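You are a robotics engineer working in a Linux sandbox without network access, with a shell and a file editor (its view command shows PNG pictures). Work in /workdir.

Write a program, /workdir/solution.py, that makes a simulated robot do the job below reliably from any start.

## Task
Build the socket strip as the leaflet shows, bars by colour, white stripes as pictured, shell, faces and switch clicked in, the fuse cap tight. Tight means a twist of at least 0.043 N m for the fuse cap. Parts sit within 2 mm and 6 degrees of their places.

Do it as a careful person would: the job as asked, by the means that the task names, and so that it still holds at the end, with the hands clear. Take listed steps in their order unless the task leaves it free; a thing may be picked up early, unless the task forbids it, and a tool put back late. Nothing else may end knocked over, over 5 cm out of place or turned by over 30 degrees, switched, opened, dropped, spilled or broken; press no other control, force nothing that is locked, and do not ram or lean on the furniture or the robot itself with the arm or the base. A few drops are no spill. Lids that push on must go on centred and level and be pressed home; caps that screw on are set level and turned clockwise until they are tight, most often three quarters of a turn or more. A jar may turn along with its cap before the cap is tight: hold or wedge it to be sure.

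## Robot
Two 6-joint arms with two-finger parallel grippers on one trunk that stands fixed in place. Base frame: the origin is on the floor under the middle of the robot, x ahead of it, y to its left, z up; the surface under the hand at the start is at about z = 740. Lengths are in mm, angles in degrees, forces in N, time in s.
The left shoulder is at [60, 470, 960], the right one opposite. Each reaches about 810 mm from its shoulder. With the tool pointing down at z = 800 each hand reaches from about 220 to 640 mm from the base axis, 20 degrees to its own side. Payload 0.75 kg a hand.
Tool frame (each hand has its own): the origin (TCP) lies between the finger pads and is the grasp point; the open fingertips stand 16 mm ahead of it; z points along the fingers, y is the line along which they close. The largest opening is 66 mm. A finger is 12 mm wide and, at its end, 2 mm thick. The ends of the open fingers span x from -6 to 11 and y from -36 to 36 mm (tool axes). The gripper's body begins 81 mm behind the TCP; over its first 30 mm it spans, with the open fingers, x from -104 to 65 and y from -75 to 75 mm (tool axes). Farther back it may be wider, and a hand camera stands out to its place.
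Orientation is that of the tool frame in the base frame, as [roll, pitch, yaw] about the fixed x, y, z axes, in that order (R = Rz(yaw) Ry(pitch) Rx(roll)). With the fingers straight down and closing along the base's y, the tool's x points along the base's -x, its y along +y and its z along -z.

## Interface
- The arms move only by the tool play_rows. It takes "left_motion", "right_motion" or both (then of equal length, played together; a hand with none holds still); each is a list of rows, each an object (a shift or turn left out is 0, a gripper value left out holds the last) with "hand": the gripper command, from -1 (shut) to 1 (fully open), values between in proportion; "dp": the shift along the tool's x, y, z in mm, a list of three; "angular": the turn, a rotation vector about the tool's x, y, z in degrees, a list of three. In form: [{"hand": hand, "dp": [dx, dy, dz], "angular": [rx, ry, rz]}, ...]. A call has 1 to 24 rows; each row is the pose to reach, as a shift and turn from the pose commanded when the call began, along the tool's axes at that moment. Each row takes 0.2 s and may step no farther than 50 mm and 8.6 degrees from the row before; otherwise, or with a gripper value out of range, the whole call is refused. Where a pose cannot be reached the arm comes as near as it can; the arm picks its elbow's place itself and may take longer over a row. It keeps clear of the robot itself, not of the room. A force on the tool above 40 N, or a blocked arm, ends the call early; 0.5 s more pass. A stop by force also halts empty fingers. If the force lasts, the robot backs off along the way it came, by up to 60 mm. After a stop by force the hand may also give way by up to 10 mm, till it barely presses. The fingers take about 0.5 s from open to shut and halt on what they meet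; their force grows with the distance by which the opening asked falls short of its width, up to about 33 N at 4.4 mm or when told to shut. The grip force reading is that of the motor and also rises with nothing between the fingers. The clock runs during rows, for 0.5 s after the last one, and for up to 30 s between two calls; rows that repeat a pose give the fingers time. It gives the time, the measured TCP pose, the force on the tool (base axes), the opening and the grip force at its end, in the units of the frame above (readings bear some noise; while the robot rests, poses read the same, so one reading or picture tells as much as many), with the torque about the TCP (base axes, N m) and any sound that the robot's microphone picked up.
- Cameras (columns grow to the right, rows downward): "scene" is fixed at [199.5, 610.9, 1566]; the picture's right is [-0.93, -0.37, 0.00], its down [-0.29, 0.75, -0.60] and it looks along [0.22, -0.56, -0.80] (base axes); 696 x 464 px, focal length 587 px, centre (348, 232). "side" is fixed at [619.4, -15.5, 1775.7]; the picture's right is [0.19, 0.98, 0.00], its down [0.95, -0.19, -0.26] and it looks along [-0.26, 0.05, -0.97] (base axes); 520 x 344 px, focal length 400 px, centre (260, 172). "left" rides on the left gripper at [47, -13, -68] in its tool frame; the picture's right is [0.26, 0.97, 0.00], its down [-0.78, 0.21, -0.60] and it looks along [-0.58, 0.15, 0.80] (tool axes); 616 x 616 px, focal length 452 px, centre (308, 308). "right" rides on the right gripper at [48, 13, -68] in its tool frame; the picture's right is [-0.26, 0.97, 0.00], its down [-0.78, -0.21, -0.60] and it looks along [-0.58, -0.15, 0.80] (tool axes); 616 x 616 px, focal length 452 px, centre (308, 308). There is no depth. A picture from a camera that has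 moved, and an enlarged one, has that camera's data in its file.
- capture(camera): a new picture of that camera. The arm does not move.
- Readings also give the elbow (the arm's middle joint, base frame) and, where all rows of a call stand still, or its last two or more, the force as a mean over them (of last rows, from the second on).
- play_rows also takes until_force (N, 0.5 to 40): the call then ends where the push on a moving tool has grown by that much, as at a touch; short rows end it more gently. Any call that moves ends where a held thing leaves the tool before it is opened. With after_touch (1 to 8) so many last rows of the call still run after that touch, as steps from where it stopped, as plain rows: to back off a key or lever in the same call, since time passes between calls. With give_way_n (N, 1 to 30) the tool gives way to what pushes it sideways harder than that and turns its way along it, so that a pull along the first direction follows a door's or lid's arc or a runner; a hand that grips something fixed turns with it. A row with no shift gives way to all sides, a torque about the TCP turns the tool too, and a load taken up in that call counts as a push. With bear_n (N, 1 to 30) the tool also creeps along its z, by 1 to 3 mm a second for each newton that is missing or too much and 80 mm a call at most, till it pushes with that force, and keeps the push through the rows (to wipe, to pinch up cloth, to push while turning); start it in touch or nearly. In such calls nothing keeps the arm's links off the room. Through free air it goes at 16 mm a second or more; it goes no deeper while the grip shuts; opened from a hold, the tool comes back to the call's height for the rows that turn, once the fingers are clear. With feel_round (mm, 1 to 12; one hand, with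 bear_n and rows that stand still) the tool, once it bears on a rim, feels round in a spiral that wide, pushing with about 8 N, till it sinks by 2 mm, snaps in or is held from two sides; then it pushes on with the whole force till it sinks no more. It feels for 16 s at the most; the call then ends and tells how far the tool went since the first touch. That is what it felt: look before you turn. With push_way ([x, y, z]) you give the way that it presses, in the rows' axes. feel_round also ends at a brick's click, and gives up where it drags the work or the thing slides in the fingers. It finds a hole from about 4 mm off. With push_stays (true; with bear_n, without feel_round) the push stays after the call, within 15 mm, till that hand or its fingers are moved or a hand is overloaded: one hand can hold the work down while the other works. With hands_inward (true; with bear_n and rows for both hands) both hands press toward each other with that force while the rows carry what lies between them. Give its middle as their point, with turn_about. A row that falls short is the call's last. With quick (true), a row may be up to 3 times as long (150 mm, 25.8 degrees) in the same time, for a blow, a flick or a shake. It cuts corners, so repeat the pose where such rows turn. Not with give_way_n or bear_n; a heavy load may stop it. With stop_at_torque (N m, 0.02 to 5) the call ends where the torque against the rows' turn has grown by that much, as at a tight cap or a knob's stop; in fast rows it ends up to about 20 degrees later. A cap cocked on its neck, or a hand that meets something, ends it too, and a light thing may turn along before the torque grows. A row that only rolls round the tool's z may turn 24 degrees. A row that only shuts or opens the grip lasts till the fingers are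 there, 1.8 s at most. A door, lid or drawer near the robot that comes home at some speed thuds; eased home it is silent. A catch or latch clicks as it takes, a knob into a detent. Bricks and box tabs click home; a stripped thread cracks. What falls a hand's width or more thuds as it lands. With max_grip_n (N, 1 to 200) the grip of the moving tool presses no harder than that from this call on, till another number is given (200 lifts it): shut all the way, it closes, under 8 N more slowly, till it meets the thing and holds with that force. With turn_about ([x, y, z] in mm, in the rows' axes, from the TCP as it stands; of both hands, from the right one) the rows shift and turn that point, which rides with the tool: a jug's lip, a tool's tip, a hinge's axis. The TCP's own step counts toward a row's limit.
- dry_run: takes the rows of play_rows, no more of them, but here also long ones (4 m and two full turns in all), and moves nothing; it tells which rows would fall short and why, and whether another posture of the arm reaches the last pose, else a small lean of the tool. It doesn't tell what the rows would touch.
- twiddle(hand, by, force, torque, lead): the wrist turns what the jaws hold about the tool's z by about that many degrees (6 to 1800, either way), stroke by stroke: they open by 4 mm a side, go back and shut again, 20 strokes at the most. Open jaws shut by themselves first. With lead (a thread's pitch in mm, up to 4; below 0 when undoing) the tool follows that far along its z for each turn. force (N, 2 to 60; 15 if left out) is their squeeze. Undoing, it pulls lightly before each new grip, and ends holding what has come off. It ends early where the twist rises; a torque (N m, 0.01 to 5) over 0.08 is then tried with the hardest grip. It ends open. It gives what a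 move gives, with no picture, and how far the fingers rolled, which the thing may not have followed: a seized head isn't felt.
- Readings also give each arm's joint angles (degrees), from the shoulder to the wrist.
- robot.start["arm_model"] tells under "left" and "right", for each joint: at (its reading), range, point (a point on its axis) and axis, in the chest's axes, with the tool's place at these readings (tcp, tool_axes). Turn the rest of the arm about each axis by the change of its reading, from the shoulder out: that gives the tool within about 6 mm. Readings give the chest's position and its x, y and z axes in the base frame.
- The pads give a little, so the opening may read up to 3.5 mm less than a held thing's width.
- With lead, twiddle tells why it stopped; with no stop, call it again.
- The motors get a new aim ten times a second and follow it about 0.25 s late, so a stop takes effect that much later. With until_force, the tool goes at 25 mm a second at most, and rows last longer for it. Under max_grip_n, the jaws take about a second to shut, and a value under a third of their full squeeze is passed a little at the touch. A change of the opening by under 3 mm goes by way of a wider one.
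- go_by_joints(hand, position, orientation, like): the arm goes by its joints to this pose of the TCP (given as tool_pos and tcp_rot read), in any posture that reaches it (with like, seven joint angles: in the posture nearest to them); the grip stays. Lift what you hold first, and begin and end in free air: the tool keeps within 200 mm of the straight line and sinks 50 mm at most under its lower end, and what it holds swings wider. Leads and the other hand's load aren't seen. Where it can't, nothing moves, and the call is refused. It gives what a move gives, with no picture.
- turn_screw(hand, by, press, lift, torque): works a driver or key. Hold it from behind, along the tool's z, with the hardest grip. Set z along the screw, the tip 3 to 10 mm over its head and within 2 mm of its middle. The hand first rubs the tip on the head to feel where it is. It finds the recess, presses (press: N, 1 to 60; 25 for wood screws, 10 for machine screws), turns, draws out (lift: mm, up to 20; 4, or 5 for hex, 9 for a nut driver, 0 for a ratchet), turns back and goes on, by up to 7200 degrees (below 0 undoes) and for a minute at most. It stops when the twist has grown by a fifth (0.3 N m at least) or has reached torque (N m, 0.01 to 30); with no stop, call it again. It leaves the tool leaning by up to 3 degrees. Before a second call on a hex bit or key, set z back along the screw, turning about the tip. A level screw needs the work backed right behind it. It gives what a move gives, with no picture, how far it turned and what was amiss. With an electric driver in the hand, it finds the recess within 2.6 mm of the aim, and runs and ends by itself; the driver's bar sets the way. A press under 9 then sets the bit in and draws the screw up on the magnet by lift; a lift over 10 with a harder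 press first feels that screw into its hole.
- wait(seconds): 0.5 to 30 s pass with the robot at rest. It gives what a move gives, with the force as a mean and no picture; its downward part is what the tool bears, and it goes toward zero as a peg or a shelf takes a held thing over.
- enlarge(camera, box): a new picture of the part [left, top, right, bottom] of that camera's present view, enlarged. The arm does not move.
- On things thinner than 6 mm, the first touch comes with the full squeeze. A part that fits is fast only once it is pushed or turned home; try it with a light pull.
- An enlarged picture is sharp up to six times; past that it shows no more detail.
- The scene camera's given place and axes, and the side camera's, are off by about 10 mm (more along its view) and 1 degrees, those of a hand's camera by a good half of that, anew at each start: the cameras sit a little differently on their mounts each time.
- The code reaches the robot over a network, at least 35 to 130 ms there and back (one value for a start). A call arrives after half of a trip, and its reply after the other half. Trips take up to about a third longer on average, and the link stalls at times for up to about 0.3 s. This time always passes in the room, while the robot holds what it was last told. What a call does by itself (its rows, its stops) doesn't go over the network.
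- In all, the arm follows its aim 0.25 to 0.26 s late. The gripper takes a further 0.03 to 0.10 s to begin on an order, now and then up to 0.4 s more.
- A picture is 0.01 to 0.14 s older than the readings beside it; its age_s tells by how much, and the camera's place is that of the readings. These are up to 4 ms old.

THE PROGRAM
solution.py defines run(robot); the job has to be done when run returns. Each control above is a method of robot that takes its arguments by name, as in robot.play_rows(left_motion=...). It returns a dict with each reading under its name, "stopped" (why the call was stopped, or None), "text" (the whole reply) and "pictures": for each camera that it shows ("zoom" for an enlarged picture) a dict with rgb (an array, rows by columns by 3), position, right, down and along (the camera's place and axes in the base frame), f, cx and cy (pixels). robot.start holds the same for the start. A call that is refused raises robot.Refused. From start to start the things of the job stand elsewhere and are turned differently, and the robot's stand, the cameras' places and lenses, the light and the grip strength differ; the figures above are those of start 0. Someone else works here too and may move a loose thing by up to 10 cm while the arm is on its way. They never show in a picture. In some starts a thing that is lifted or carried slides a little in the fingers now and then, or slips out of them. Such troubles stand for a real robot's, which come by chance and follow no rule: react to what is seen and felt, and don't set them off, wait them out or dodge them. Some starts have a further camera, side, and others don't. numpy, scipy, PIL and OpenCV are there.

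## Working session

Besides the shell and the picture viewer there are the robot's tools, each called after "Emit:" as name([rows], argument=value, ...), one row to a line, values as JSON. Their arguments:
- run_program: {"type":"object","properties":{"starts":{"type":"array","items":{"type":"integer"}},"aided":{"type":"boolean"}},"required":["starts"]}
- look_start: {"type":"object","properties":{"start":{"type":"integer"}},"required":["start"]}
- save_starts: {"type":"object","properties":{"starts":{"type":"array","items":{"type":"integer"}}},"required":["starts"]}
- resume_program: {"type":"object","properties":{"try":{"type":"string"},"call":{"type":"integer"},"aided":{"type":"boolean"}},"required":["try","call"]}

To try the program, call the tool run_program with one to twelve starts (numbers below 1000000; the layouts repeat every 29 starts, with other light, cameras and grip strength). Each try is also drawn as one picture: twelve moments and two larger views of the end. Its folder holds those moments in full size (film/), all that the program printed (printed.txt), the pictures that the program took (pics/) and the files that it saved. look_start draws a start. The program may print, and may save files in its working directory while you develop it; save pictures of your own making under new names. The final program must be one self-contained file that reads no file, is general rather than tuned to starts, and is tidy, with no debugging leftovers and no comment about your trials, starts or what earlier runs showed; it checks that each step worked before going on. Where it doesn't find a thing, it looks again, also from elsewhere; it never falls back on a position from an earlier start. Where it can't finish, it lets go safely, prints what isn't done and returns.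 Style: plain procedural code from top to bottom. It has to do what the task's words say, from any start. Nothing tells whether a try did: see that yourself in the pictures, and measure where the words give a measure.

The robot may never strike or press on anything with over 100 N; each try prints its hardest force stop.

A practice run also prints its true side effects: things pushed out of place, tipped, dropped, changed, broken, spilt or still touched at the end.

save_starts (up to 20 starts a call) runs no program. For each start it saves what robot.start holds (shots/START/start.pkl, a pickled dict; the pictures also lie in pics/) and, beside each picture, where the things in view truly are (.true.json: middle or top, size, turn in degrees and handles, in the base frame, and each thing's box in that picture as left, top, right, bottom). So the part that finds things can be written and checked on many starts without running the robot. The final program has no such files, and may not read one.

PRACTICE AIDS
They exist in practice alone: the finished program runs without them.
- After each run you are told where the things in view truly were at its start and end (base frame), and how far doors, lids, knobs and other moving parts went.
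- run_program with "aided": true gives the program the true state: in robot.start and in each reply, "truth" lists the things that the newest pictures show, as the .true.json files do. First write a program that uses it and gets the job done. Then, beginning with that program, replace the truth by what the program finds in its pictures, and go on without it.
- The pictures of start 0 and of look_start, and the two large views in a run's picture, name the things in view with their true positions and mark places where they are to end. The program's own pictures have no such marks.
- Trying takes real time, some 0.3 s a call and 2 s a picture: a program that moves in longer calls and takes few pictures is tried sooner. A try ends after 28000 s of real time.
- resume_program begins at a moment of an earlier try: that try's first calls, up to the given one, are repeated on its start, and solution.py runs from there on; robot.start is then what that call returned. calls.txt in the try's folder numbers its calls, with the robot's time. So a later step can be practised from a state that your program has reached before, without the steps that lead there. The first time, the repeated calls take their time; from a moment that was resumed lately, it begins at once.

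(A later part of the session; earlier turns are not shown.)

```bash
cd /workdir; mkdir -p v; cat > /tmp/m.py <<'E'
import pickle,sys
import numpy as np, cv2
from PIL import Image
def mont(ims,nc):
    h=max(i.shape[0] for i in ims); w=max(i.shape[1] for i in ims)
    nr=(len(ims)+nc-1)//nc
    M=np.zeros((nr*h,nc*w,3),np.uint8)
    for k,i in enumerate(ims):
        M[k//nc*h:k//nc*h+i.shape[0],k%nc*w:k%nc*w+i.shape[1]]=i
    return M
if __name__=='__main__':
    ims=[]
    for s in range(0,29):
        d=pickle.load(open(f'shots/{s}/start.pkl','rb'))
        ims.append(d['pictures']['side']['rgb'])
    Image.fromarray(mont(ims[:12],3)).save('v/side1.png')
    Image.fromarray(mont(ims[12:24],3)).save('v/side2.png')
    ims=[]
    for s in range(0,6):
        d=pickle.load(open(f'shots/{s}/start.pkl','rb'))
        ims.append(d['pictures']['scene']['rgb'])
    Image.fromarray(mont(ims,2)).save('v/scene1.png')
E
python3 /tmp/m.py; cp /tmp/m.py /workdir/m.py; for s in $(seq 29 39); do python3 -c "
import pickle
d=pickle.load(open('shots/$s/start.pkl','rb')); print($s, [(c,p['rgb'].shape,p['f']) for c,p in d['pictures'].items()], d['chest position'])"; done;  for s in $(seq 0 10); do python3 -c "
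import pickle
d=pickle.load(open('shots/$s/start.pkl','rb')); print($s, [(c,p['rgb'].shape,p['f']) for c,p in d['pictures'].items()], d['chest position'], d['arm_model']['left']['point'][1])"; done
```

```text
29 [('scene', (464, 696, 3), 588.0), ('right', (616, 616, 3), 452.5), ('left', (616, 616, 3), 452.5), ('side', (344, 520, 3), 472.6)] [0.0, 0.1, 960.1]
30 [('scene', (464, 696, 3), 494.2), ('right', (616, 616, 3), 452.5), ('left', (616, 616, 3), 452.5), ('side', (344, 520, 3), 377.8)] [0.1, -0.1, 960.0]
31 [('scene', (464, 696, 3), 572.1), ('right', (616, 616, 3), 452.5), ('left', (616, 616, 3), 452.5), ('side', (344, 520, 3), 424.4)] [0.1, 0.1, 960.2]
32 [('scene', (464, 696, 3), 620.2), ('right', (616, 616, 3), 452.5), ('left', (616, 616, 3), 452.5), ('side', (344, 520, 3), 421.9)] [0.0, 0.1, 960.0]
33 [('scene', (464, 696, 3), 567.8), ('right', (616, 616, 3), 452.5), ('left', (616, 616, 3), 452.5), ('side', (344, 520, 3), 375.4)] [-0.0, 0.0, 960.1]
34 [('scene', (464, 696, 3), 559.8), ('right', (616, 616, 3), 452.5), ('left', (616, 616, 3), 452.5), ('side', (344, 520, 3), 472.6)] [0.0, 0.1, 959.9]
35 [('scene', (464, 696, 3), 526.1), ('right', (616, 616, 3), 452.5), ('left', (616, 616, 3), 452.5), ('side', (344, 520, 3), 341.2)] [-0.1, 0.0, 960.1]
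36 [('scene', (464, 696, 3), 580.8), ('right', (616, 616, 3), 452.5), ('left', (616, 616, 3), 452.5), ('side', (344, 520, 3), 472.6)] [-0.1, -0.1, 959.9]
37 [('scene', (464, 696, 3), 554.6), ('right', (616, 616, 3), 452.5), ('left', (616, 616, 3), 452.5), ('side', (344, 520, 3), 363.6)] [0.0, 0.1, 960.0]
38 [('scene', (464, 696, 3), 560.0), ('right', (616, 616, 3), 452.5), ('left', (616, 616, 3), 452.5), ('side', (344, 520, 3), 343.9)] [-0.1, -0.0, 960.0]
39 [('scene', (464, 696, 3), 591.7), ('right', (616, 616, 3), 452.5), ('left', (616, 616, 3), 452.5), ('side', (344, 520, 3), 370.2)] [0.1, -0.0, 960.0]
0 [('scene', (464, 696, 3), 587.2), ('right', (616, 616, 3), 452.5), ('left', (616, 616, 3), 452.5), ('side', (344, 520, 3), 399.5)] [0.2, -0.0, 960.0] [60.0, 470.0, 0.0]
1 [('scene', (464, 696, 3), 606.8), ('right', (616, 616, 3), 452.5), ('left', (616, 616, 3), 452.5), ('side', (344, 520, 3), 433.0)] [0.2, 0.1, 960.1] [60.0, 470.0, 0.0]
2 [('scene', (464, 696, 3), 637.4), ('right', (616, 616, 3), 452.5), ('left', (616, 616, 3), 452.5), ('side', (344, 520, 3), 407.4)] [0.2, -0.2, 960.0] [60.0, 470.0, 0.0]
3 [('scene', (464, 696, 3), 621.3), ('right', (616, 616, 3), 452.5), ('left', (616, 616, 3), 452.5), ('side', (344, 520, 3), 427.9)] [0.1, 0.1, 959.9] [60.0, 470.0, 0.0]
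4 [('scene', (464, 696, 3), 509.7), ('right', (616, 616, 3), 452.5), ('left', (616, 616, 3), 452.5), ('side', (344, 520, 3), 472.6)] [-0.0, -0.0, 960.2] [60.0, 470.0, 0.0]
5 [('scene', (464, 696, 3), 547.1), ('right', (616, 616, 3), 452.5), ('left', (616, 616, 3), 452.5), ('side', (344, 520, 3), 434.1)] [0.1, -0.1, 959.9] [60.0, 470.0, 0.0]
6 [('scene', (464, 696, 3), 637.4), ('right', (616, 616, 3), 452.5), ('left', (616, 616, 3), 452.5), ('side', (344, 520, 3), 370.1)] [-0.1, -0.0, 960.0] [60.0, 470.0, 0.0]
7 [('scene', (464, 696, 3), 528.3), ('right', (616, 616, 3), 452.5), ('left', (616, 616, 3), 452.5), ('side', (344, 520, 3), 397.3)] [0.1, -0.0, 960.0] [60.0, 470.0, 0.0]
8 [('scene', (464, 696, 3), 531.1), ('right', (616, 616, 3), 452.5), ('left', (616, 616, 3), 452.5), ('side', (344, 520, 3), 435.3)] [0.0, 0.1, 960.0] [60.0, 470.0, 0.0]
9 [('scene', (464, 696, 3), 549.8), ('right', (616, 616, 3), 452.5), ('left', (616, 616, 3), 452.5), ('side', (344, 520, 3), 465.9)] [-0.0, 0.1, 960.0] [60.0, 470.0, 0.0]
10 [('scene', (464, 696, 3), 531.3), ('right', (616, 616, 3), 452.5), ('left', (616, 616, 3), 452.5), ('side', (344, 520, 3), 386.1)] [-0.0, 0.1, 960.1] [60.0, 470.0, 0.0]
```

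View /workdir/v/side1.png

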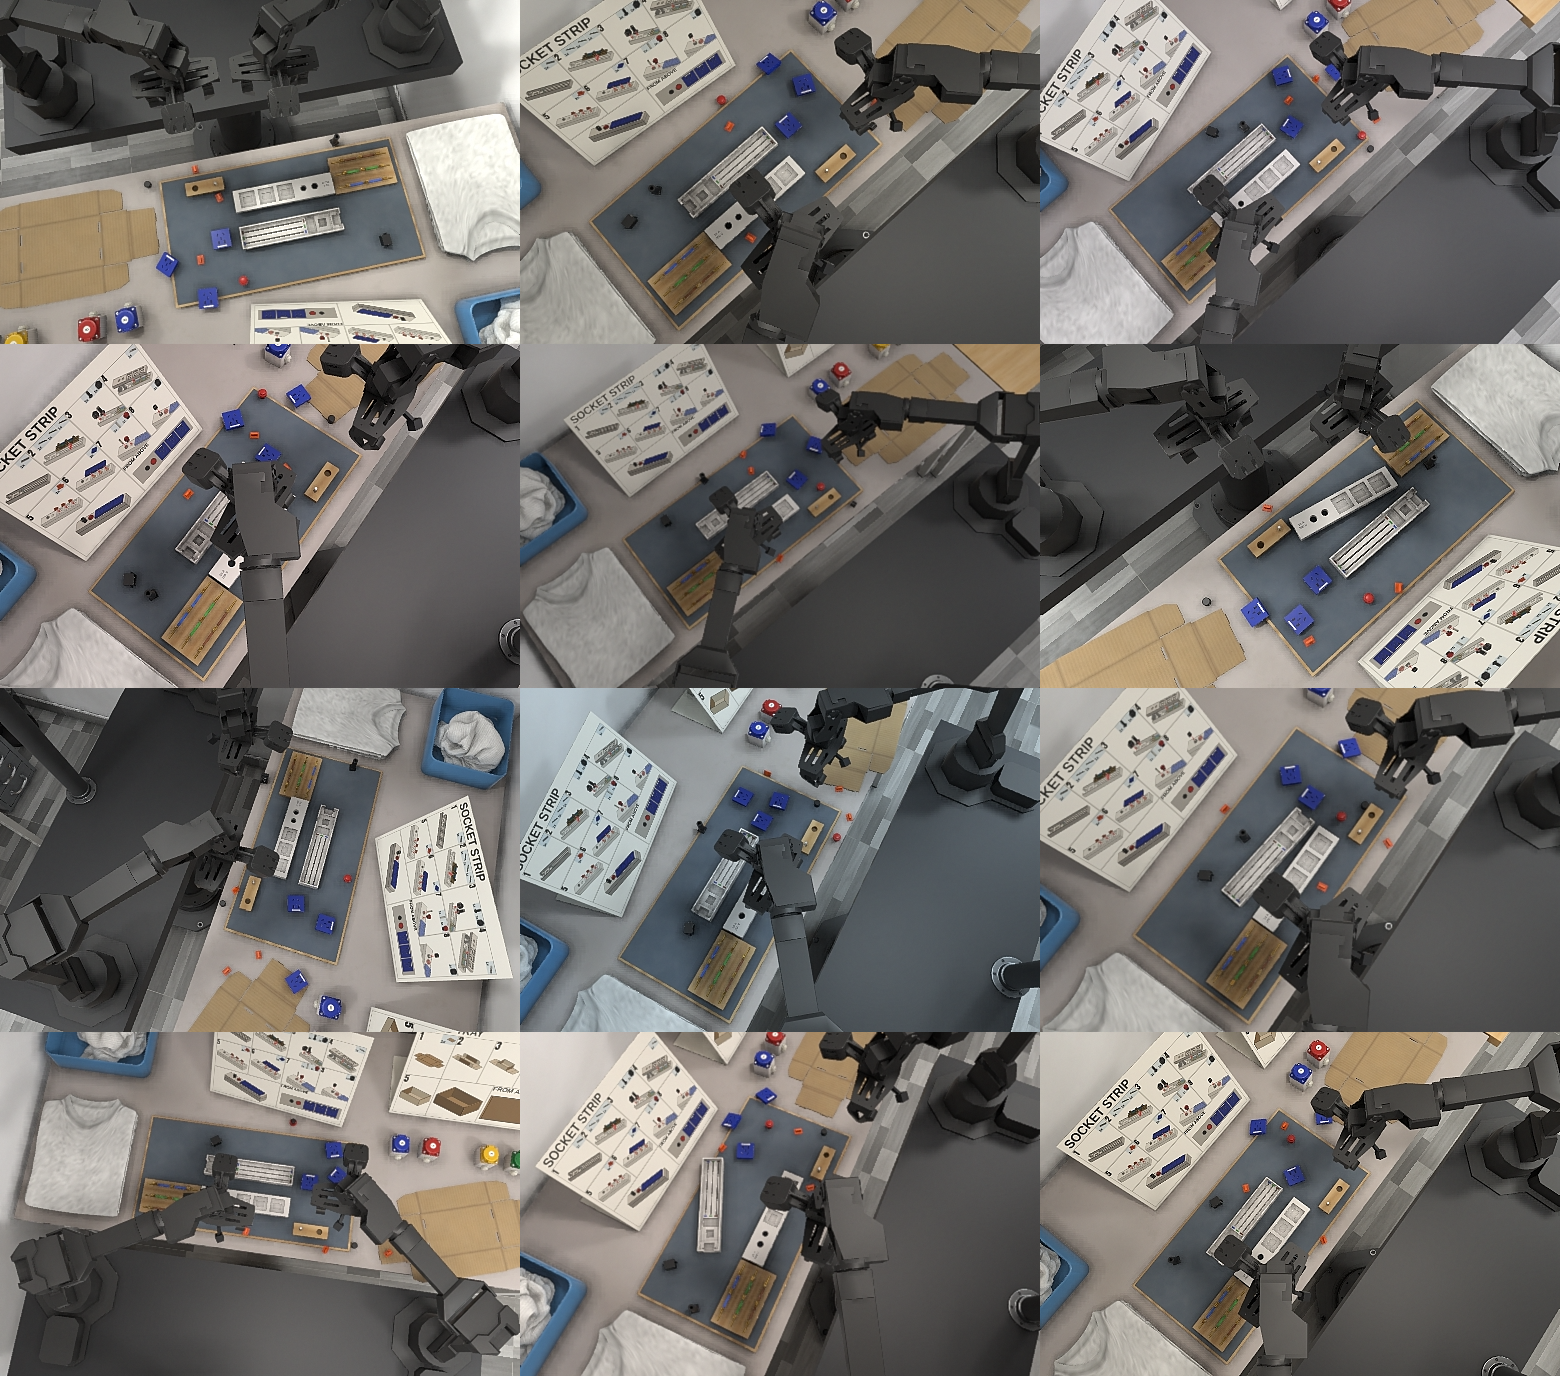

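View /workdir/v/scene1.png

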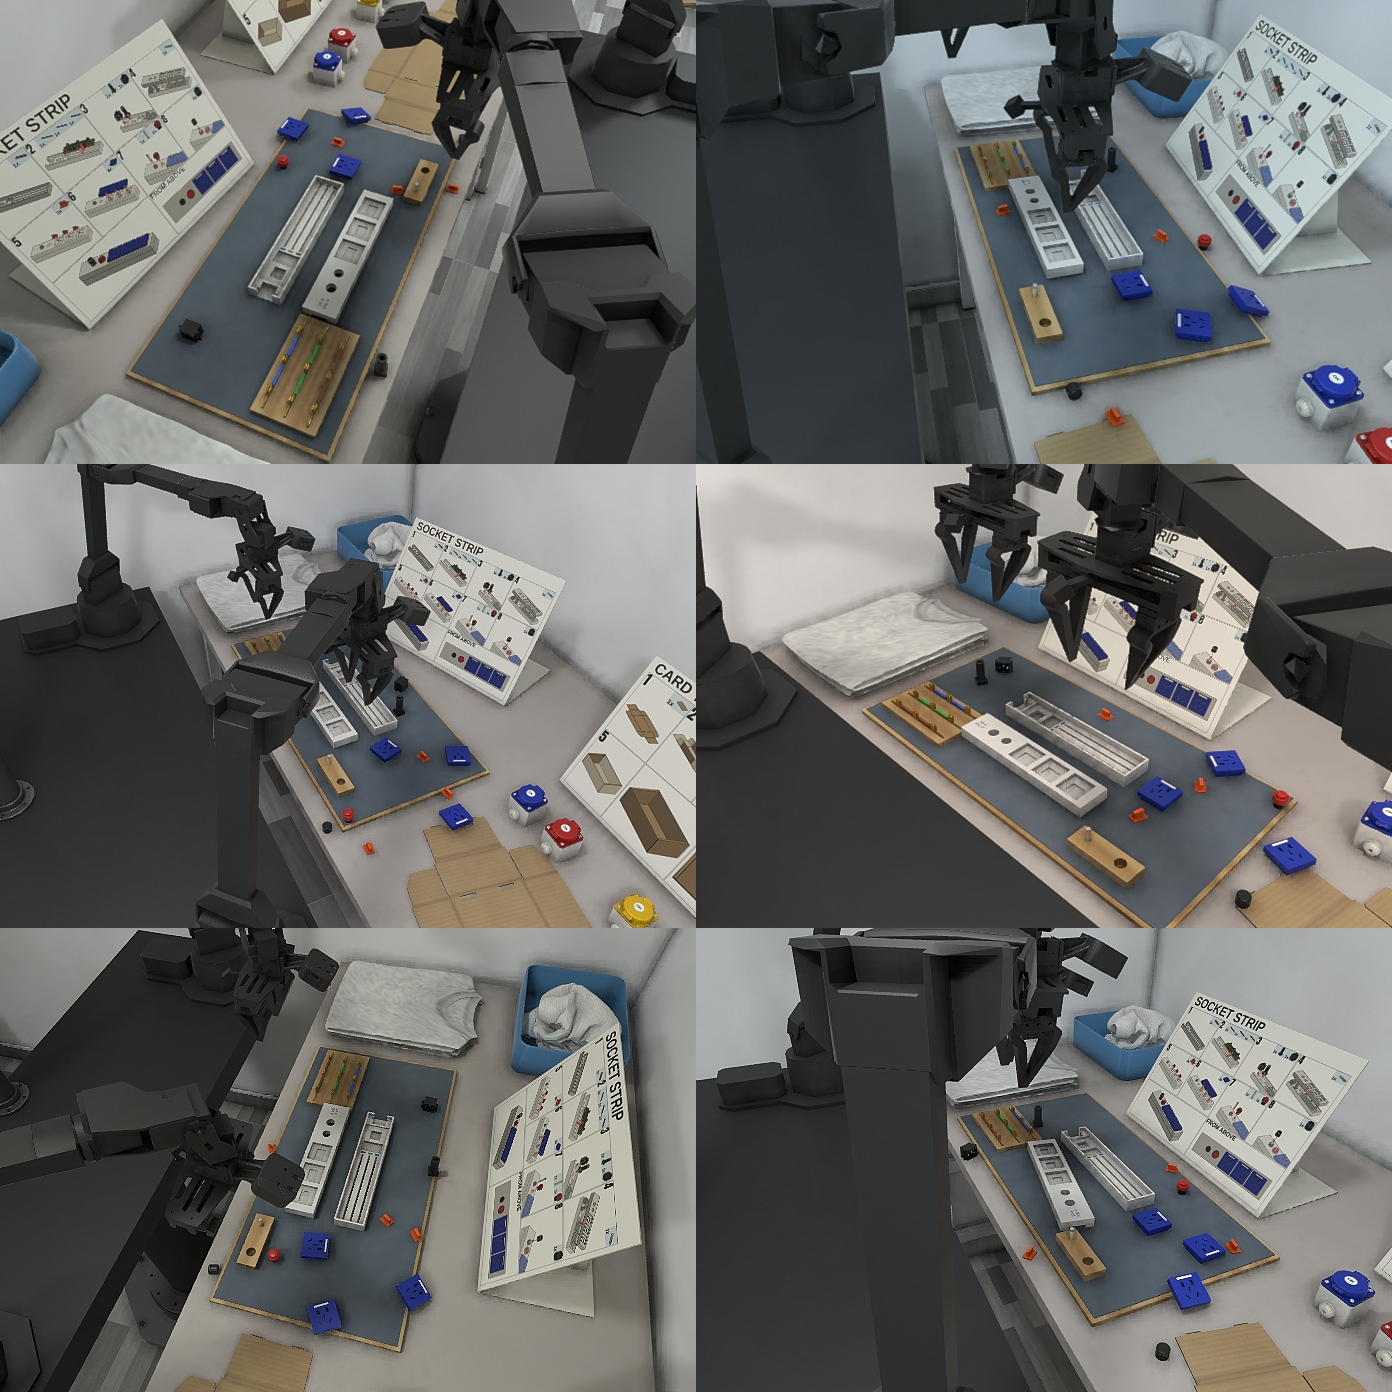

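```bash
cd /workdir; cat > solution.py <<'E'
import numpy as np, pickle, time
from PIL import Image
def run(robot):
    print([m for m in dir(robot) if not m.startswith('_')])
    r=robot.go_by_joints(hand='left',position=[520,90,1020],orientation=[180,0,180])
    print(r['text'])
    r=robot.capture(camera='left')
    print(r['text'], r.keys())
    Image.fromarray(r['pictures']['left']['rgb']).save('l0.png')
    k=0
    for y in (200,400):
      for x in (0,200,400):
        r=robot.enlarge(camera='left',box=[x,y,x+216,y+216])
        p=r['pictures']['zoom']
        print({a:(b.shape if a=='rgb' else b) for a,b in p.items()})
        Image.fromarray(p['rgb']).save(f'z{k}.png');k+=1
    print(r['text'])
    print({k:v for k,v in robot.start.items() if k not in('pictures','arm_model','text')})
E
```

```text
(no output)
```

Emit:
run_program(starts=[0], aided=true)

```text
start 0: the program crashed; ended at 0 s after 1 calls; force stops 0; side effects: none; picture: runs/003_start0/film.png
truly, at the start (base frame, mm): lower shell middle [509.0, 70.0, 762.0], turned -90.0 degrees; brown contact bar middle [359.0, 287.0, 764.0], turned -90.0 degrees; green contact bar middle [394.0, 287.0, 764.0], turned -90.0 degrees; blue contact bar middle [429.0, 287.0, 764.0], turned -90.0 degrees; power inlet middle [583.0, 297.0, 763.0], turned -90.0 degrees; fuse holder middle [297.0, 238.0, 762.0], turned -165.0 degrees; ceramic fuse middle [357.0, -100.0, 769.0], turned -90.0 degrees; safety shutter middle [540.0, -171.0, 757.0], turned -3.0 degrees; safety shutter middle [391.0, -98.0, 757.0], turned -166.0 degrees; safety shutter middle [299.0, -150.0, 746.0], turned 5.0 degrees; upper shell middle [414.0, 70.0, 762.0], turned -90.0 degrees; switch button middle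 [611.0, -73.0, 763.0], turned -140.0 degrees; fuse cap middle [317.0, -280.0, 747.0], turned -151.0 degrees; socket face middle [499.0, -110.0, 758.0], turned -90.0 degrees; socket face middle [536.0, -253.0, 756.0], turned 47.0 degrees; socket face middle [635.0, -166.0, 758.0], turned -95.0 degrees
truly, at the end (base frame, mm): lower shell middle [509.0, 70.0, 762.0], turned -90.0 degrees; brown contact bar middle [359.0, 287.0, 764.0], turned -90.0 degrees; green contact bar middle [394.0, 287.0, 764.0], turned -90.0 degrees; blue contact bar middle [429.0, 287.0, 764.0], turned -90.0 degrees; power inlet middle [583.0, 297.0, 763.0], turned -90.0 degrees; fuse holder middle [297.0, 238.0, 762.0], turned -165.0 degrees; ceramic fuse middle [357.0, -100.0, 769.0], turned -90.0 degrees; safety shutter middle [540.0, -171.0, 757.0], turned -3.0 degrees; safety shutter middle [391.0, -98.0, 757.0], turned -166.0 degrees; safety shutter middle [299.0, -150.0, 746.0], turned 5.0 degrees; upper shell middle [414.0, 70.0, 762.0], turned -90.0 degrees; switch button middle [611.0, -73.0, 763.0], turned -140.0 degrees; fuse cap middle [317.0, -280.0, 747.0], turned -151.0 degrees; socket face middle [499.0, -110.0, 758.0], turned -90.0 degrees; socket face middle [536.0, -253.0, 756.0], turned 47.0 degrees; socket face middle [635.0, -166.0, 758.0], turned -95.0 degrees
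['Refused', 'start']
Traceback (most recent call last):
  File "solution.py", line 5, in run
    r=robot.go_by_joints(hand='left',position=[520,90,1020],orientation=[180,0,180])
Refused: it found no way there; nothing moved
```

```bash
cd /workdir; cat > solution.py <<'E'
import numpy as np, pickle, time
from PIL import Image
def run(robot):
    r=robot.go_by_joints(hand='left',position=[500,150,1020],orientation=[180,25,180])
    print(r['text'])
    r=robot.capture(camera='left')
    print(r['text'], r.keys())
    Image.fromarray(r['pictures']['left']['rgb']).save('l0.png')
    k=0
    for y in (100,300):
      for x in (0,200,400):
        r=robot.enlarge(camera='left',box=[x,y,x+216,y+216])
        p=r['pictures']['zoom']
        print({a:(b.shape if a=='rgb' else b) for a,b in p.items()})
        Image.fromarray(p['rgb']).save(f'z{k}.png');k+=1
    print(r['text'])
    print({k:v for k,v in robot.start.items() if k not in('pictures','arm_model','text')})
E
```

```text
(no output)
```

Emit:
run_program(starts=[0], aided=true)

```text
start 0: the program ran to its end; ended at 3 s after 8 calls; force stops 0; side effects: none; picture: runs/004_start0/film.png
truly, at the start (base frame, mm): lower shell middle [509.0, 70.0, 762.0], turned -90.0 degrees; brown contact bar middle [359.0, 287.0, 764.0], turned -90.0 degrees; green contact bar middle [394.0, 287.0, 764.0], turned -90.0 degrees; blue contact bar middle [429.0, 287.0, 764.0], turned -90.0 degrees; power inlet middle [583.0, 297.0, 763.0], turned -90.0 degrees; fuse holder middle [297.0, 238.0, 762.0], turned -165.0 degrees; ceramic fuse middle [357.0, -100.0, 769.0], turned -90.0 degrees; safety shutter middle [540.0, -171.0, 757.0], turned -3.0 degrees; safety shutter middle [391.0, -98.0,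 757.0], turned -166.0 degrees; safety shutter middle [299.0, -150.0, 746.0], turned 5.0 degrees; upper shell middle [414.0, 70.0, 762.0], turned -90.0 degrees; switch button middle [611.0, -73.0, 763.0], turned -140.0 degrees; fuse cap middle [317.0, -280.0, 747.0], turned -151.0 degrees; socket face middle [499.0, -110.0, 758.0], turned -90.0 degrees; socket face middle [536.0, -253.0, 756.0], turned 47.0 degrees; socket face middle [635.0, -166.0, 758.0], turned -95.0 degrees
truly, at the end (base frame, mm): lower shell middle [509.0, 70.0, 762.0], turned -90.0 degrees; brown contact bar middle [359.0, 287.0, 764.0], turned -90.0 degrees; green contact bar middle [394.0, 287.0, 764.0], turned -90.0 degrees; blue contact bar middle [429.0, 287.0, 764.0], turned -90.0 degrees; power inlet middle [583.0, 297.0, 763.0], turned -90.0 degrees; fuse holder middle [297.0, 238.0, 762.0], turned -165.0 degrees; ceramic fuse middle [357.0, -100.0, 769.0], turned -90.0 degrees; safety shutter middle [540.0, -171.0, 757.0], turned -3.0 degrees; safety shutter middle [391.0, -98.0, 757.0], turned -166.0 degrees; safety shutter middle [299.0, -150.0, 746.0], turned 5.0 degrees; upper shell middle [414.0, 70.0, 762.0], turned -90.0 degrees; switch button middle [611.0, -73.0, 763.0], turned -140.0 degrees; fuse cap middle [317.0, -280.0, 747.0], turned -151.0 degrees; socket face middle [499.0, -110.0, 758.0], turned -90.0 degrees; socket face middle [536.0, -253.0, 756.0], turned 47.0 degrees; socket face middle [635.0, -166.0, 758.0], turned -95.0 degrees
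oint angles': [60.0, 11.3, 0.0, 72.7, 0.0, 97.2, 59.8], 'right_elbow': [119.8, -367.7, 1243.4], 'chest position': [0.2, -0.0, 960.0], 'chest axes': [[1.0, 0.0, 0.0], [0.0, 1.0, 0.0], [0.0, 0.0, 1.0]], 'truth': [{'name': 'lower shell', 'centre': [509.0, 70.0, 762.0], 'size': [260.0, 56.0, 22.0], 'yaw': -90.0, 'tilt': 0, 'foot_top_z': [751.0, 773.0]}, {'name': 'brown contact bar', 'centre': [359.0, 287.0, 764.0], 'size': [150.0, 5.0, 22.0], 'yaw': -90.0, 'tilt': 0, 'foot_top_z': [753.0, 775.0]}, {'name': 'green contact bar', 'centre': [394.0, 287.0, 764.0], 'size': [150.0, 5.0, 22.0], 'yaw': -90.0, 'tilt': 0, 'foot_top_z': [753.0, 775.0]}, {'name': 'blue contact bar', 'centre': [429.0, 287.0, 764.0], 'size': [150.0, 5.0, 22.0], 'yaw': -90.0, 'tilt': 0, 'foot_top_z': [753.0, 775.0]}, {'name': 'power inlet', 'centre': [583.0, 297.0, 763.0], 'size': [22.0, 34.0, 24.0], 'yaw': -90.0, 'tilt': 0, 'foot_top_z': [751.0, 775.0]}, {'name': 'fuse holder', 'centre': [297.0, 238.0, 762.0], 'size': [20.0, 20.0, 45.0], 'yaw': -165.0, 'tilt': 0, 'foot_top_z': [740.0, 785.0]}, {'name': 'ceramic fuse', 'centre': [357.0, -100.0, 769.0], 'size': [6.0, 6.0, 32.0], 'yaw': -90.0, 'tilt': 0, 'foot_top_z': [753.0, 785.0]}, {'name': 'safety shutter', 'centre': [540.0, -171.0, 757.0], 'size': [22.0, 16.0, 13.0], 'yaw': -3.0, 'tilt': 0, 'foot_top_z': [751.0, 764.0]}, {'name': 'safety shutter', 'centre': [391.0, -98.0, 757.0], 'size': [22.0, 16.0, 13.0], 'yaw': -166.0, 'tilt': 0, 'foot_top_z': [751.0, 764.0]}, {'name': 'safety shutter', 'centre': [299.0, -150.0, 746.0], 'size': [22.0, 16.0, 13.0], 'yaw': 5.0, 'tilt': 0, 'foot_top_z': [740.0, 753.0]}, {'name': 'upper shell', 'centre': [414.0, 70.0, 762.0], 'size': [260.0, 56.0, 23.0], 'yaw': -90.0, 'tilt': 0, 'foot_top_z': [751.0, 774.0]}, {'name': 'switch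 button', 'centre': [611.0, -73.0, 763.0], 'size': [22.0, 22.0, 25.0], 'yaw': -140.0, 'tilt': 0, 'foot_top_z': [751.0, 776.0]}, {'name': 'fuse cap', 'centre': [317.0, -280.0, 747.0], 'size': [18.0, 18.0, 15.0], 'yaw': -151.0, 'tilt': 0, 'foot_top_z': [740.0, 755.0]}, {'name': 'socket face', 'centre': [499.0, -110.0, 758.0], 'size': [46.0, 46.0, 15.0], 'yaw': -90.0, 'tilt': 0, 'foot_top_z': [751.0, 766.0]}, {'name': 'socket face', 'centre': [536.0, -253.0, 756.0], 'size': [46.0, 46.0, 15.0], 'yaw': 47.0, 'tilt': 18, 'foot_top_z': [739.0, 773.0]}, {'name': 'socket face', 'centre': [635.0, -166.0, 758.0], 'size': [46.0, 46.0, 15.0], 'yaw': -95.0, 'tilt': 0, 'foot_top_z': [751.0, 766.0]}]}
```

```bash
cd /workdir; ls -R runs/004_start0 | head -50; cat runs/004_start0/calls.txt; head -c 3500 runs/004_start0/printed.txt
```

```text
runs/004_start0:
calls.txt
film
film.png
l0.png
pics
printed.txt
solution.py
z0.png
z1.png
z2.png
z3.png
z4.png
z5.png

runs/004_start0/film:
00_0s.png
01_0s.png
02_0s.png
03_0s.png
04_0s.png
05_0s.png
06_3s.png
07_3s.png
08_3s.png
09_3s.png
10_3s.png
11_3s.png

runs/004_start0/pics:
000_left.json
000_left.png
000_right.json
000_right.png
000_scene.json
000_scene.png
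000_side.json
000_side.png
002_left.json
002_left.png
003_zoom.json
003_zoom.png
004_zoom.json
004_zoom.png
005_zoom.json
005_zoom.png
006_zoom.json
006_zoom.png
007_zoom.json
007_zoom.png
1 1.4 s go_by_joints
2 1.5 s capture
3 1.8 s enlarge
4 2.1 s enlarge
5 2.4 s enlarge
6 2.7 s enlarge
7 3.0 s enlarge
8 3.3 s enlarge
time_s: 1.4
left_tool_pos: [498.4, 150.1, 1014.1]
left_tcp_rot: [179.9, 24.2, -179.8]
left_wrist_force: [0.0, -0.3, 0.9]
left_wrist_torque: [-0.01, 0.05, 0.08]
left_gripper_width: 65.9
left_grasp_force: 0.1
left_joint angles: [42.0, 24.8, 0.0, 67.4, -17.1, 70.4, 45.5]
left_elbow: [194.5, 349.7, 1208.6]
right_tool_pos: [265.7, -113.1, 1074.0]
right_tcp_rot: [-179.1, -0.6, -179.8]
right_wrist_force: [0.6, 1.6, 0.4]
right_wrist_torque: [0.0, -0.05, 0.01]
right_gripper_width: 66.2
right_grasp_force: 0.0
right_joint angles: [60.0, 11.3, 0.0, 72.7, 0.1, 97.1, 59.8]
right_elbow: [116.7, -370.5, 1241.6]
chest position: [0.2, -0.0, 960.0]
chest axes: [[1.0, 0.0, 0.0], [0.0, 1.0, 0.0], [0.0, 0.0, 1.0]]
taken dict_keys(['stopped', 'text', 'taken', 'truth', 'pictures'])
{'position': array([ 427.2,  136.9, 1055.7]), 'right': array([-0.2363,  0.9662, -0.1023]), 'down': array([0.462 , 0.2044, 0.863 ]), 'along': array([ 0.8547,  0.1566, -0.4948]), 'f': 1290.4, 'cx': 878.4, 'cy': 593.2, 'age_s': 0.02, 'rgb': (616, 616, 3)}
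{'position': array([ 427.1,  137. , 1055.6]), 'right': array([-0.2363,  0.9663, -0.1021]), 'down': array([0.4621, 0.2043, 0.863 ]), 'along': array([ 0.8547,  0.1567, -0.4949]), 'f': 1290.4, 'cx': 308.0, 'cy': 593.2, 'age_s': 0.039, 'rgb': (616, 616, 3)}
{'position': array([ 427.1,  137. , 1055.5]), 'right': array([-0.2363,  0.9663, -0.102 ]), 'down': array([0.4622, 0.2041, 0.863 ]), 'along': array([ 0.8547,  0.1567, -0.4949]), 'f': 1290.4, 'cx': -262.4, 'cy': 593.2, 'age_s': 0.028, 'rgb': (616, 616, 3)}
{'position': array([ 427.1,  137. , 1055.5]), 'right': array([-0.2363,  0.9663, -0.1019]), 'down': array([0.4623, 0.204 , 0.863 ]), 'along': array([ 0.8546,  0.1568, -0.495 ]), 'f': 1290.4, 'cx': 878.4, 'cy': 22.8, 'age_s': 0.02, 'rgb': (616, 616, 3)}
{'position': array([ 426.9,  136.8, 1055.4]), 'right': array([-0.2362,  0.9664, -0.1017]), 'down': array([0.4627, 0.2039, 0.8628]), 'along': array([ 0.8545,  0.1567, -0.4952]), 'f': 1290.4, 'cx': 308.0, 'cy': 22.8, 'age_s': 0.028, 'rgb': (616, 616, 3)}
{'position': array([ 426.9,  136.8, 1055.4]), 'right': array([-0.2362,  0.9664, -0.1016]), 'down': array([0.4628, 0.2038, 0.8627]), 'along': array([ 0.8544,  0.1567, -0.4953]), 'f': 1290.4, 'cx': -262.4, 'cy': 22.8, 'age_s': 0.017, 'rgb': (616, 616, 3)}
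2.85 times; it has an f, cx and cy of its own
{'stopped': None, 'time_s': 0.0, 'left_tool_pos': [279.8, 73.0, 1083.9], 'left_tcp_rot': [178.9, -0.6, 179.8], 'left_wrist_force': [-0.2, 1.0, 0.2], 'left_wrist_torque': [0.01, -0.02, -0.02], 'left_gripper_width': 65.9, 'left_grasp_force': 0.0, 'left_joint angles': [61.0, 21.6, 0.0, 55.6, 0.1, 104.1, 60.7], 'left_elbow': [141.1, 323.5, 1216.3], 'right_tool_pos': [265.7, -113.6, 1074.1], 'right_tcp_rot': [-179.0, -0.6, -179.8], 'right_wrist_force': [-0.1, 0.1, 0.2], 'right_wrist_torque': [0.0, 0.0, -0.02], 'right_gripper_width': 66.2, 'right_grasp_force': 0.0, 'right_joint angles': [60.0, 11.3, 0.0, 72.7, 0.0, 97.2, 59.8], 'right_elbow': [119.8, -367.7, 1243.4], 'chest position': [0.2, -0.0, 960.0], 'chest axes': [[1.0, 0.0, 0.0], [0.0, 1.0, 0.0], [0.0, 0.0, 1.0]], 'truth': [{'name': 'lower shell', 'centre': [509.0, 70.0, 762.0], 'size': [260.0, 56.0, 22.0], 'yaw': -90.0, 'tilt': 0, 'foot_top_z': [751.0, 773.0]}, {'name': 'brown contact bar', 'centre': [359.0, 287.0, 764.0], 'size': [150.0, 5.0, 22.0], 'yaw': -90.0, 'tilt': 0, 'foot_top_z': [753.0, 775.0]}, {'name': 'green contact bar', 'centre': [394.0, 287.0, 764.0], 'size': [150.0, 5.0, 22.0], 
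```

View /workdir/runs/004_start0/l0.png

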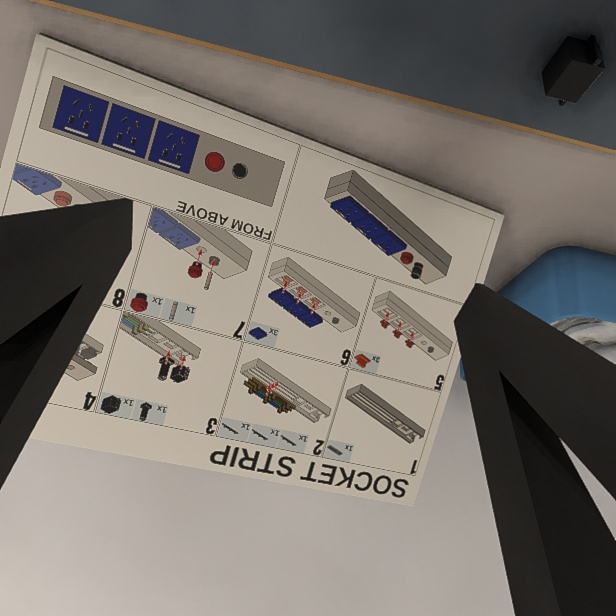

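```bash
cd /workdir; cat > solution.py <<'E'
import numpy as np, pickle, time
from PIL import Image
def run(robot):
    out=[]
    for pos,ori in (([500,130,1000],[180,25,165]),([520,130,960],[180,35,160])):
      r=robot.go_by_joints(hand='left',position=pos,orientation=ori)
      robot.wait(seconds=2)
      r=robot.capture(camera='left')
      out.append(r['pictures']['left'])
      for y in (0,154,308):
        for x in (0,154,308,462):
          r=robot.enlarge(camera='left',box=[x,y,x+154,y+154])
          out.append(r['pictures']['zoom'])
    pickle.dump(out,open('out.pkl','wb'))
E
```

```text
(no output)
```

Emit:
run_program(starts=[0])

```text
start 0: the program ran to its end; ended at 10 s after 30 calls; force stops 0; side effects: none; picture: runs/005_start0/film.png
truly, at the start (base frame, mm): lower shell middle [509.0, 70.0, 762.0], turned -90.0 degrees; brown contact bar middle [359.0, 287.0, 764.0], turned -90.0 degrees; green contact bar middle [394.0, 287.0, 764.0], turned -90.0 degrees; blue contact bar middle [429.0, 287.0, 764.0], turned -90.0 degrees; power inlet middle [583.0, 297.0, 763.0], turned -90.0 degrees; fuse holder middle [297.0, 238.0, 762.0], turned -165.0 degrees; ceramic fuse middle [357.0, -100.0, 769.0], turned -90.0 degrees; safety shutter middle [540.0, -171.0, 757.0], turned -3.0 degrees; safety shutter middle [391.0, -98.0, 757.0], turned -166.0 degrees; safety shutter middle [299.0, -150.0, 746.0], turned 5.0 degrees; upper shell middle [414.0, 70.0, 762.0], turned -90.0 degrees; switch button middle [611.0, -73.0, 763.0], turned -140.0 degrees; fuse cap middle [317.0, -280.0, 747.0], turned -151.0 degrees; socket face middle [499.0, -110.0, 758.0], turned -90.0 degrees; socket face middle [536.0, -253.0, 756.0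], turned 47.0 degrees; socket face middle [635.0, -166.0, 758.0], turned -95.0 degrees
truly, at the end (base frame, mm): lower shell middle [509.0, 70.0, 762.0], turned -90.0 degrees; brown contact bar middle [359.0, 287.0, 764.0], turned -90.0 degrees; green contact bar middle [394.0, 287.0, 764.0], turned -90.0 degrees; blue contact bar middle [429.0, 287.0, 764.0], turned -90.0 degrees; power inlet middle [583.0, 297.0, 763.0], turned -90.0 degrees; fuse holder middle [297.0, 238.0, 762.0], turned -165.0 degrees; ceramic fuse middle [357.0, -100.0, 769.0], turned -90.0 degrees; safety shutter middle [540.0, -171.0, 757.0], turned -3.0 degrees; safety shutter middle [391.0, -98.0, 757.0], turned -166.0 degrees; safety shutter middle [299.0, -150.0, 746.0], turned 5.0 degrees; upper shell middle [414.0, 70.0, 762.0], turned -90.0 degrees; switch button middle [611.0, -73.0, 763.0], turned -140.0 degrees; fuse cap middle [317.0, -280.0, 747.0], turned -151.0 degrees; socket face middle [499.0, -110.0, 758.0], turned -90.0 degrees; socket face middle [536.0, -253.0, 756.0], turned 47.0 degrees; socket face middle [635.0, -166.0, 758.0], turned -95.0 degrees
```

```bash
cd /workdir; cat > /tmp/a.py <<'E'
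import pickle,numpy as np,cv2
from PIL import Image
from m import mont
o=pickle.load(open('runs/005_start0/out.pkl','rb'))
for k in (0,1):
    M=mont([p['rgb'] for p in o[13*k+1:13*k+13]],4)
    M=np.ascontiguousarray(M[::-1,::-1])
    R=cv2.getRotationMatrix2D((M.shape[1]/2,M.shape[0]/2),0,1)
    Image.fromarray(M).save(f'v/leaf{k}_full.png')
    Image.fromarray(M).resize((1232,924)).save(f'v/leaf{k}.png')
E
PYTHONPATH=. python3 /tmp/a.py
```

```text
Traceback (most recent call last):
  File "/tmp/a.py", line 1, in <module>
    import pickle,numpy as np,cv2
ModuleNotFoundError: No module named 'cv2'
```

View /workdir/v/leaf0.png

```text
The path /workdir/v/leaf0.png does not exist. Please provide a valid path.
```

```bash
cd /workdir; echo $PYTHONPATH; cp /tmp/a.py a.py; python3 a.py
```

```text
(no output)
```

View /workdir/v/leaf0.png

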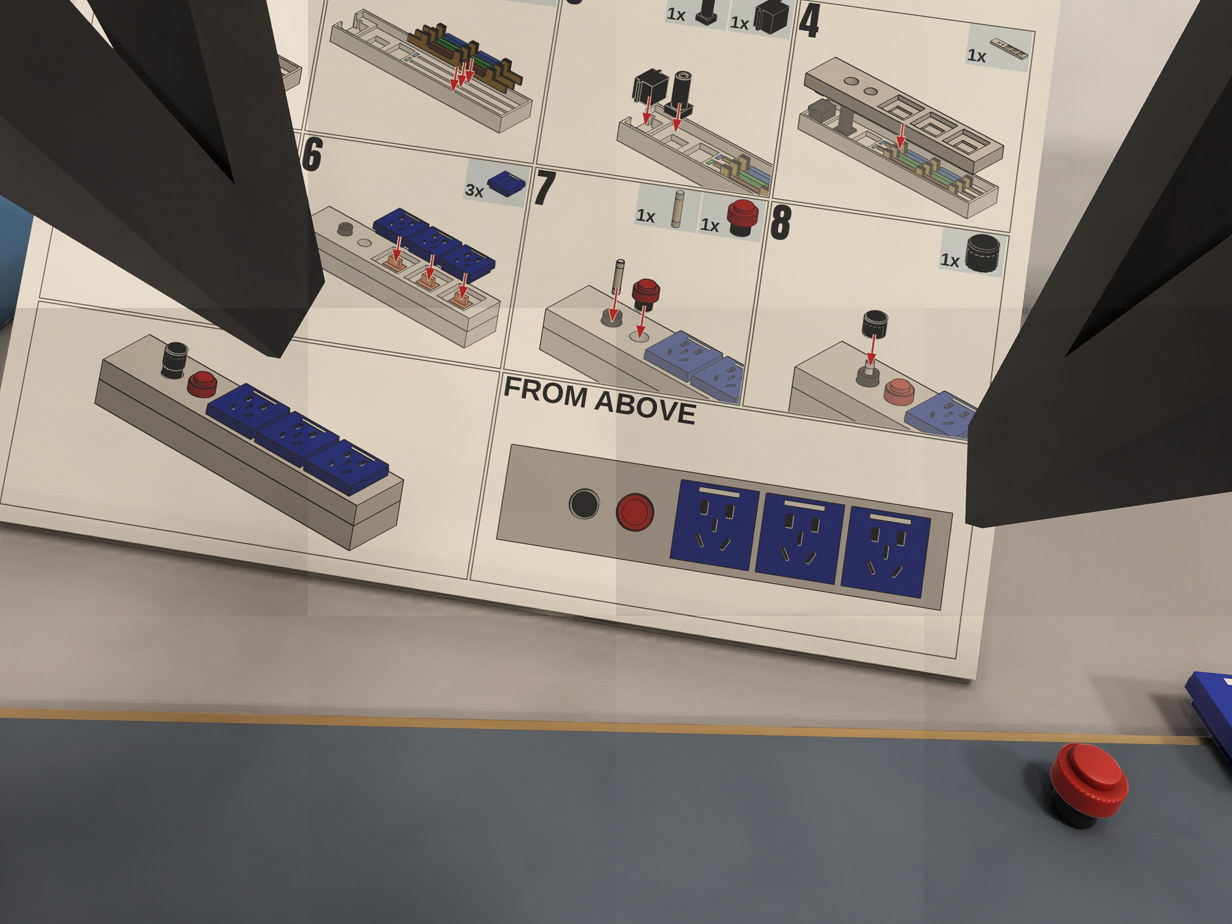

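```bash
cd /workdir; python3 -c "
from PIL import Image
im=Image.open('v/leaf0_full.png'); im.crop((600,0,2100,720)).save('v/a.png')
im=Image.open('runs/004_start0/z4.png').rotate(180); im2=Image.open('runs/004_start0/z5.png').rotate(180); im3=Image.open('runs/004_start0/z2.png').rotate(180)
M=Image.new('RGB',(1232,616)); M.paste(im2,(0,0)); M.paste(im,(570,0)); M.save('v/b.png')
"
```

```text
(no output)
```

View /workdir/v/a.png

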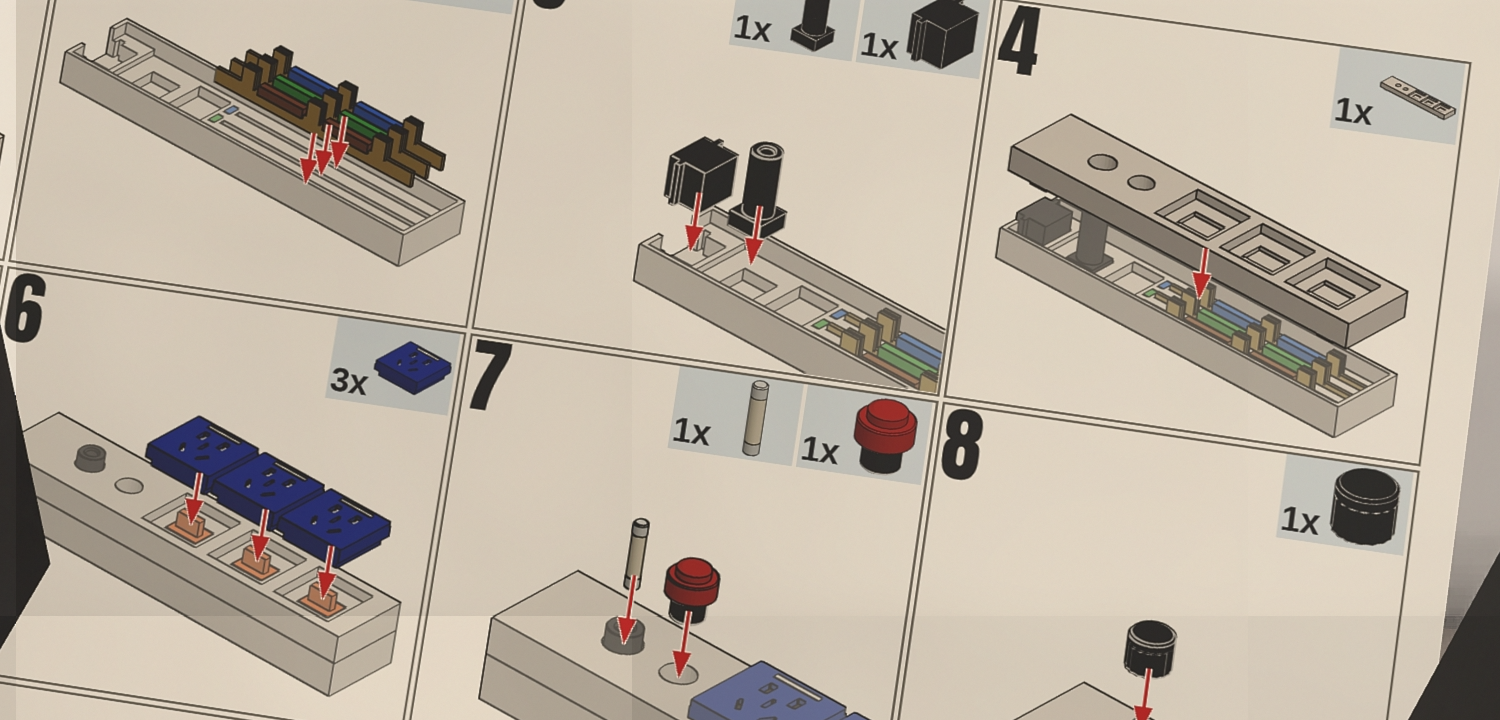

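View /workdir/v/b.png

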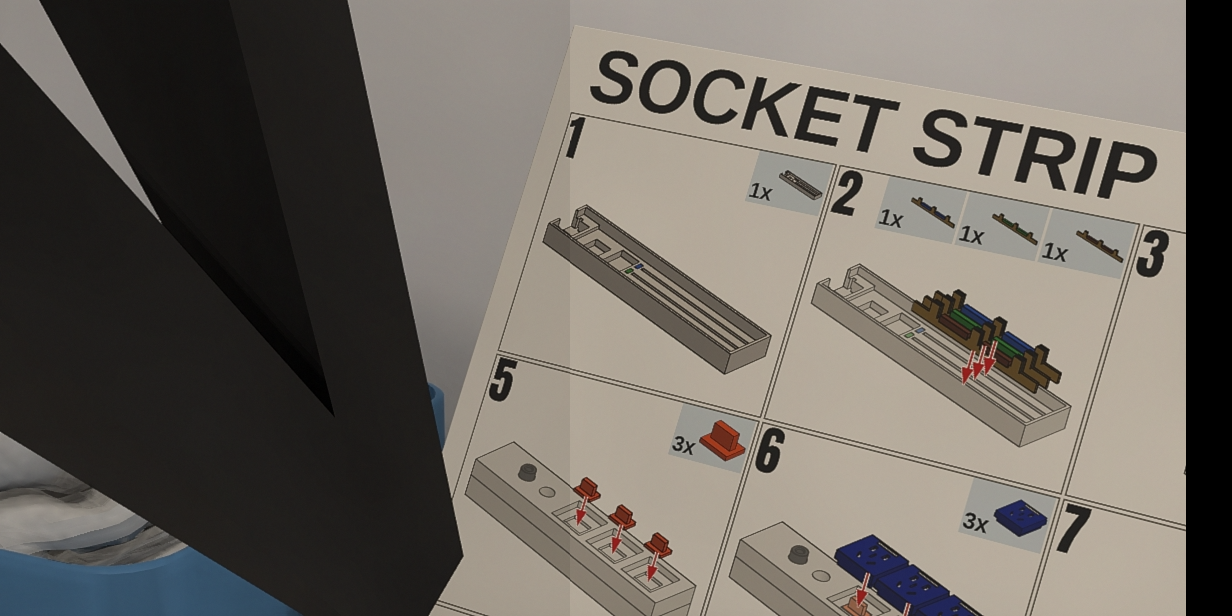

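```bash
cd /workdir; cat > dev.py <<'E'
import numpy as np, pickle, time
from scipy.spatial.transform import Rotation as Rot
np.set_printoptions(precision=2,suppress=True,linewidth=160)
def pose(p,rpy=None,R=None):
    T=np.eye(4); T[:3,3]=p
    if rpy is not None: T[:3,:3]=Rot.from_euler('xyz',rpy,degrees=True).as_matrix()
    if R is not None: T[:3,:3]=R
    return T
def rv(v): return Rot.from_rotvec(np.asarray(v,float),degrees=True).as_matrix()
def lg(R): return Rot.from_matrix(R).as_rotvec(degrees=True)
inv=np.linalg.inv
def meas(r,h): return pose(r[h+'_tool_pos'],r[h+'_tcp_rot'])
def down(p,yaw=0,tilt=0):
    # yaw 0: camera on the robot's side; tilt>0 fingers point away from the camera side
    return pose(p,R=rv([0,0,yaw])@rv([0,-tilt,0])@np.diag([-1.,1,-1]))
def rows_to(D,step=45,turn=8,hand=None,hold=0):
    w=lg(D[:3,:3]); n=max(1,int(np.ceil(max(np.linalg.norm(D[:3,3])/step,np.linalg.norm(w)/turn))))
    rows=[dict(dp=(D[:3,3]*k/n).tolist(),angular=(w*k/n).tolist()) for k in range(1,n+1)]
    rows+=[dict(rows[-1]) for _ in range(hold)]
    if hand is not None:
        for r in rows: r['hand']=hand
    return rows
class A:
    def __init__(s,robot):
        s.rb=robot; s.r=robot.start; s.cmd={h:meas(s.r,h) for h in('left','right')}; s.log=[]
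    def joints(s,h,T,**k):
        s.r=s.rb.go_by_joints(hand=h,position=T[:3,3].tolist(),orientation=Rot.from_matrix(T[:3,:3]).as_euler('xyz',degrees=True).tolist(),**k); s.cmd[h]=T.copy(); s.note(h,'joints'); return s.r
    def line(s,h,T,step=45,turn=8,hand=None,hold=0,**k):
        s.r=s.rb.play_rows(**{h+'_motion':rows_to(inv(s.cmd[h])@T,step,turn,hand,hold)},**k); s.cmd[h]=T.copy(); s.note(h,'line'); return s.r
    def wait(s,h,t):
        s.r=s.rb.wait(seconds=t); s.note(h,'wait'); return s.r
    def note(s,h,w,pic=None):
        s.log.append(dict(what=w,h=h,cmd=s.cmd[h].copy(),r={k:v for k,v in s.r.items() if k not in('pictures','truth')},pic=pic,rp=list(s.r.get('pictures',{}))))
    def pic(s,h,box=None):
        r=s.rb.capture(camera=h) if box is None else s.rb.enlarge(camera=h,box=box)
        p=r['pictures'][h if box is None else 'zoom']; s.note(h,'pic',p); return p
    def save(s): pickle.dump(dict(log=s.log,start={k:v for k,v in s.rb.start.items()}),open('out.pkl','wb'))
E
cat > solution.py <<'E'
import sys; sys.path.insert(0,'/workdir')
from dev import *
def run(robot):
    a=A(robot); h='left'
    T=down([430,130,850],-30)
    t0=time.time()
    a.joints(h,T); print('t',time.time()-t0)
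    for k in range(3): a.wait(h,1)
    a.pic(h); print('t',time.time()-t0)
    for ax in range(3):
        for d in [1,2,3,4,3,2,1,0,-1,-2,0]:
            U=T.copy(); U[ax,3]+=d
            a.line(h,U)
    print('t',time.time()-t0)
    a.wait(h,3); a.wait(h,10)
    a.save()
    print(a.log[-3]['r']['text'], a.log[-3]['rp'])
E
```

```text
(no output)
```

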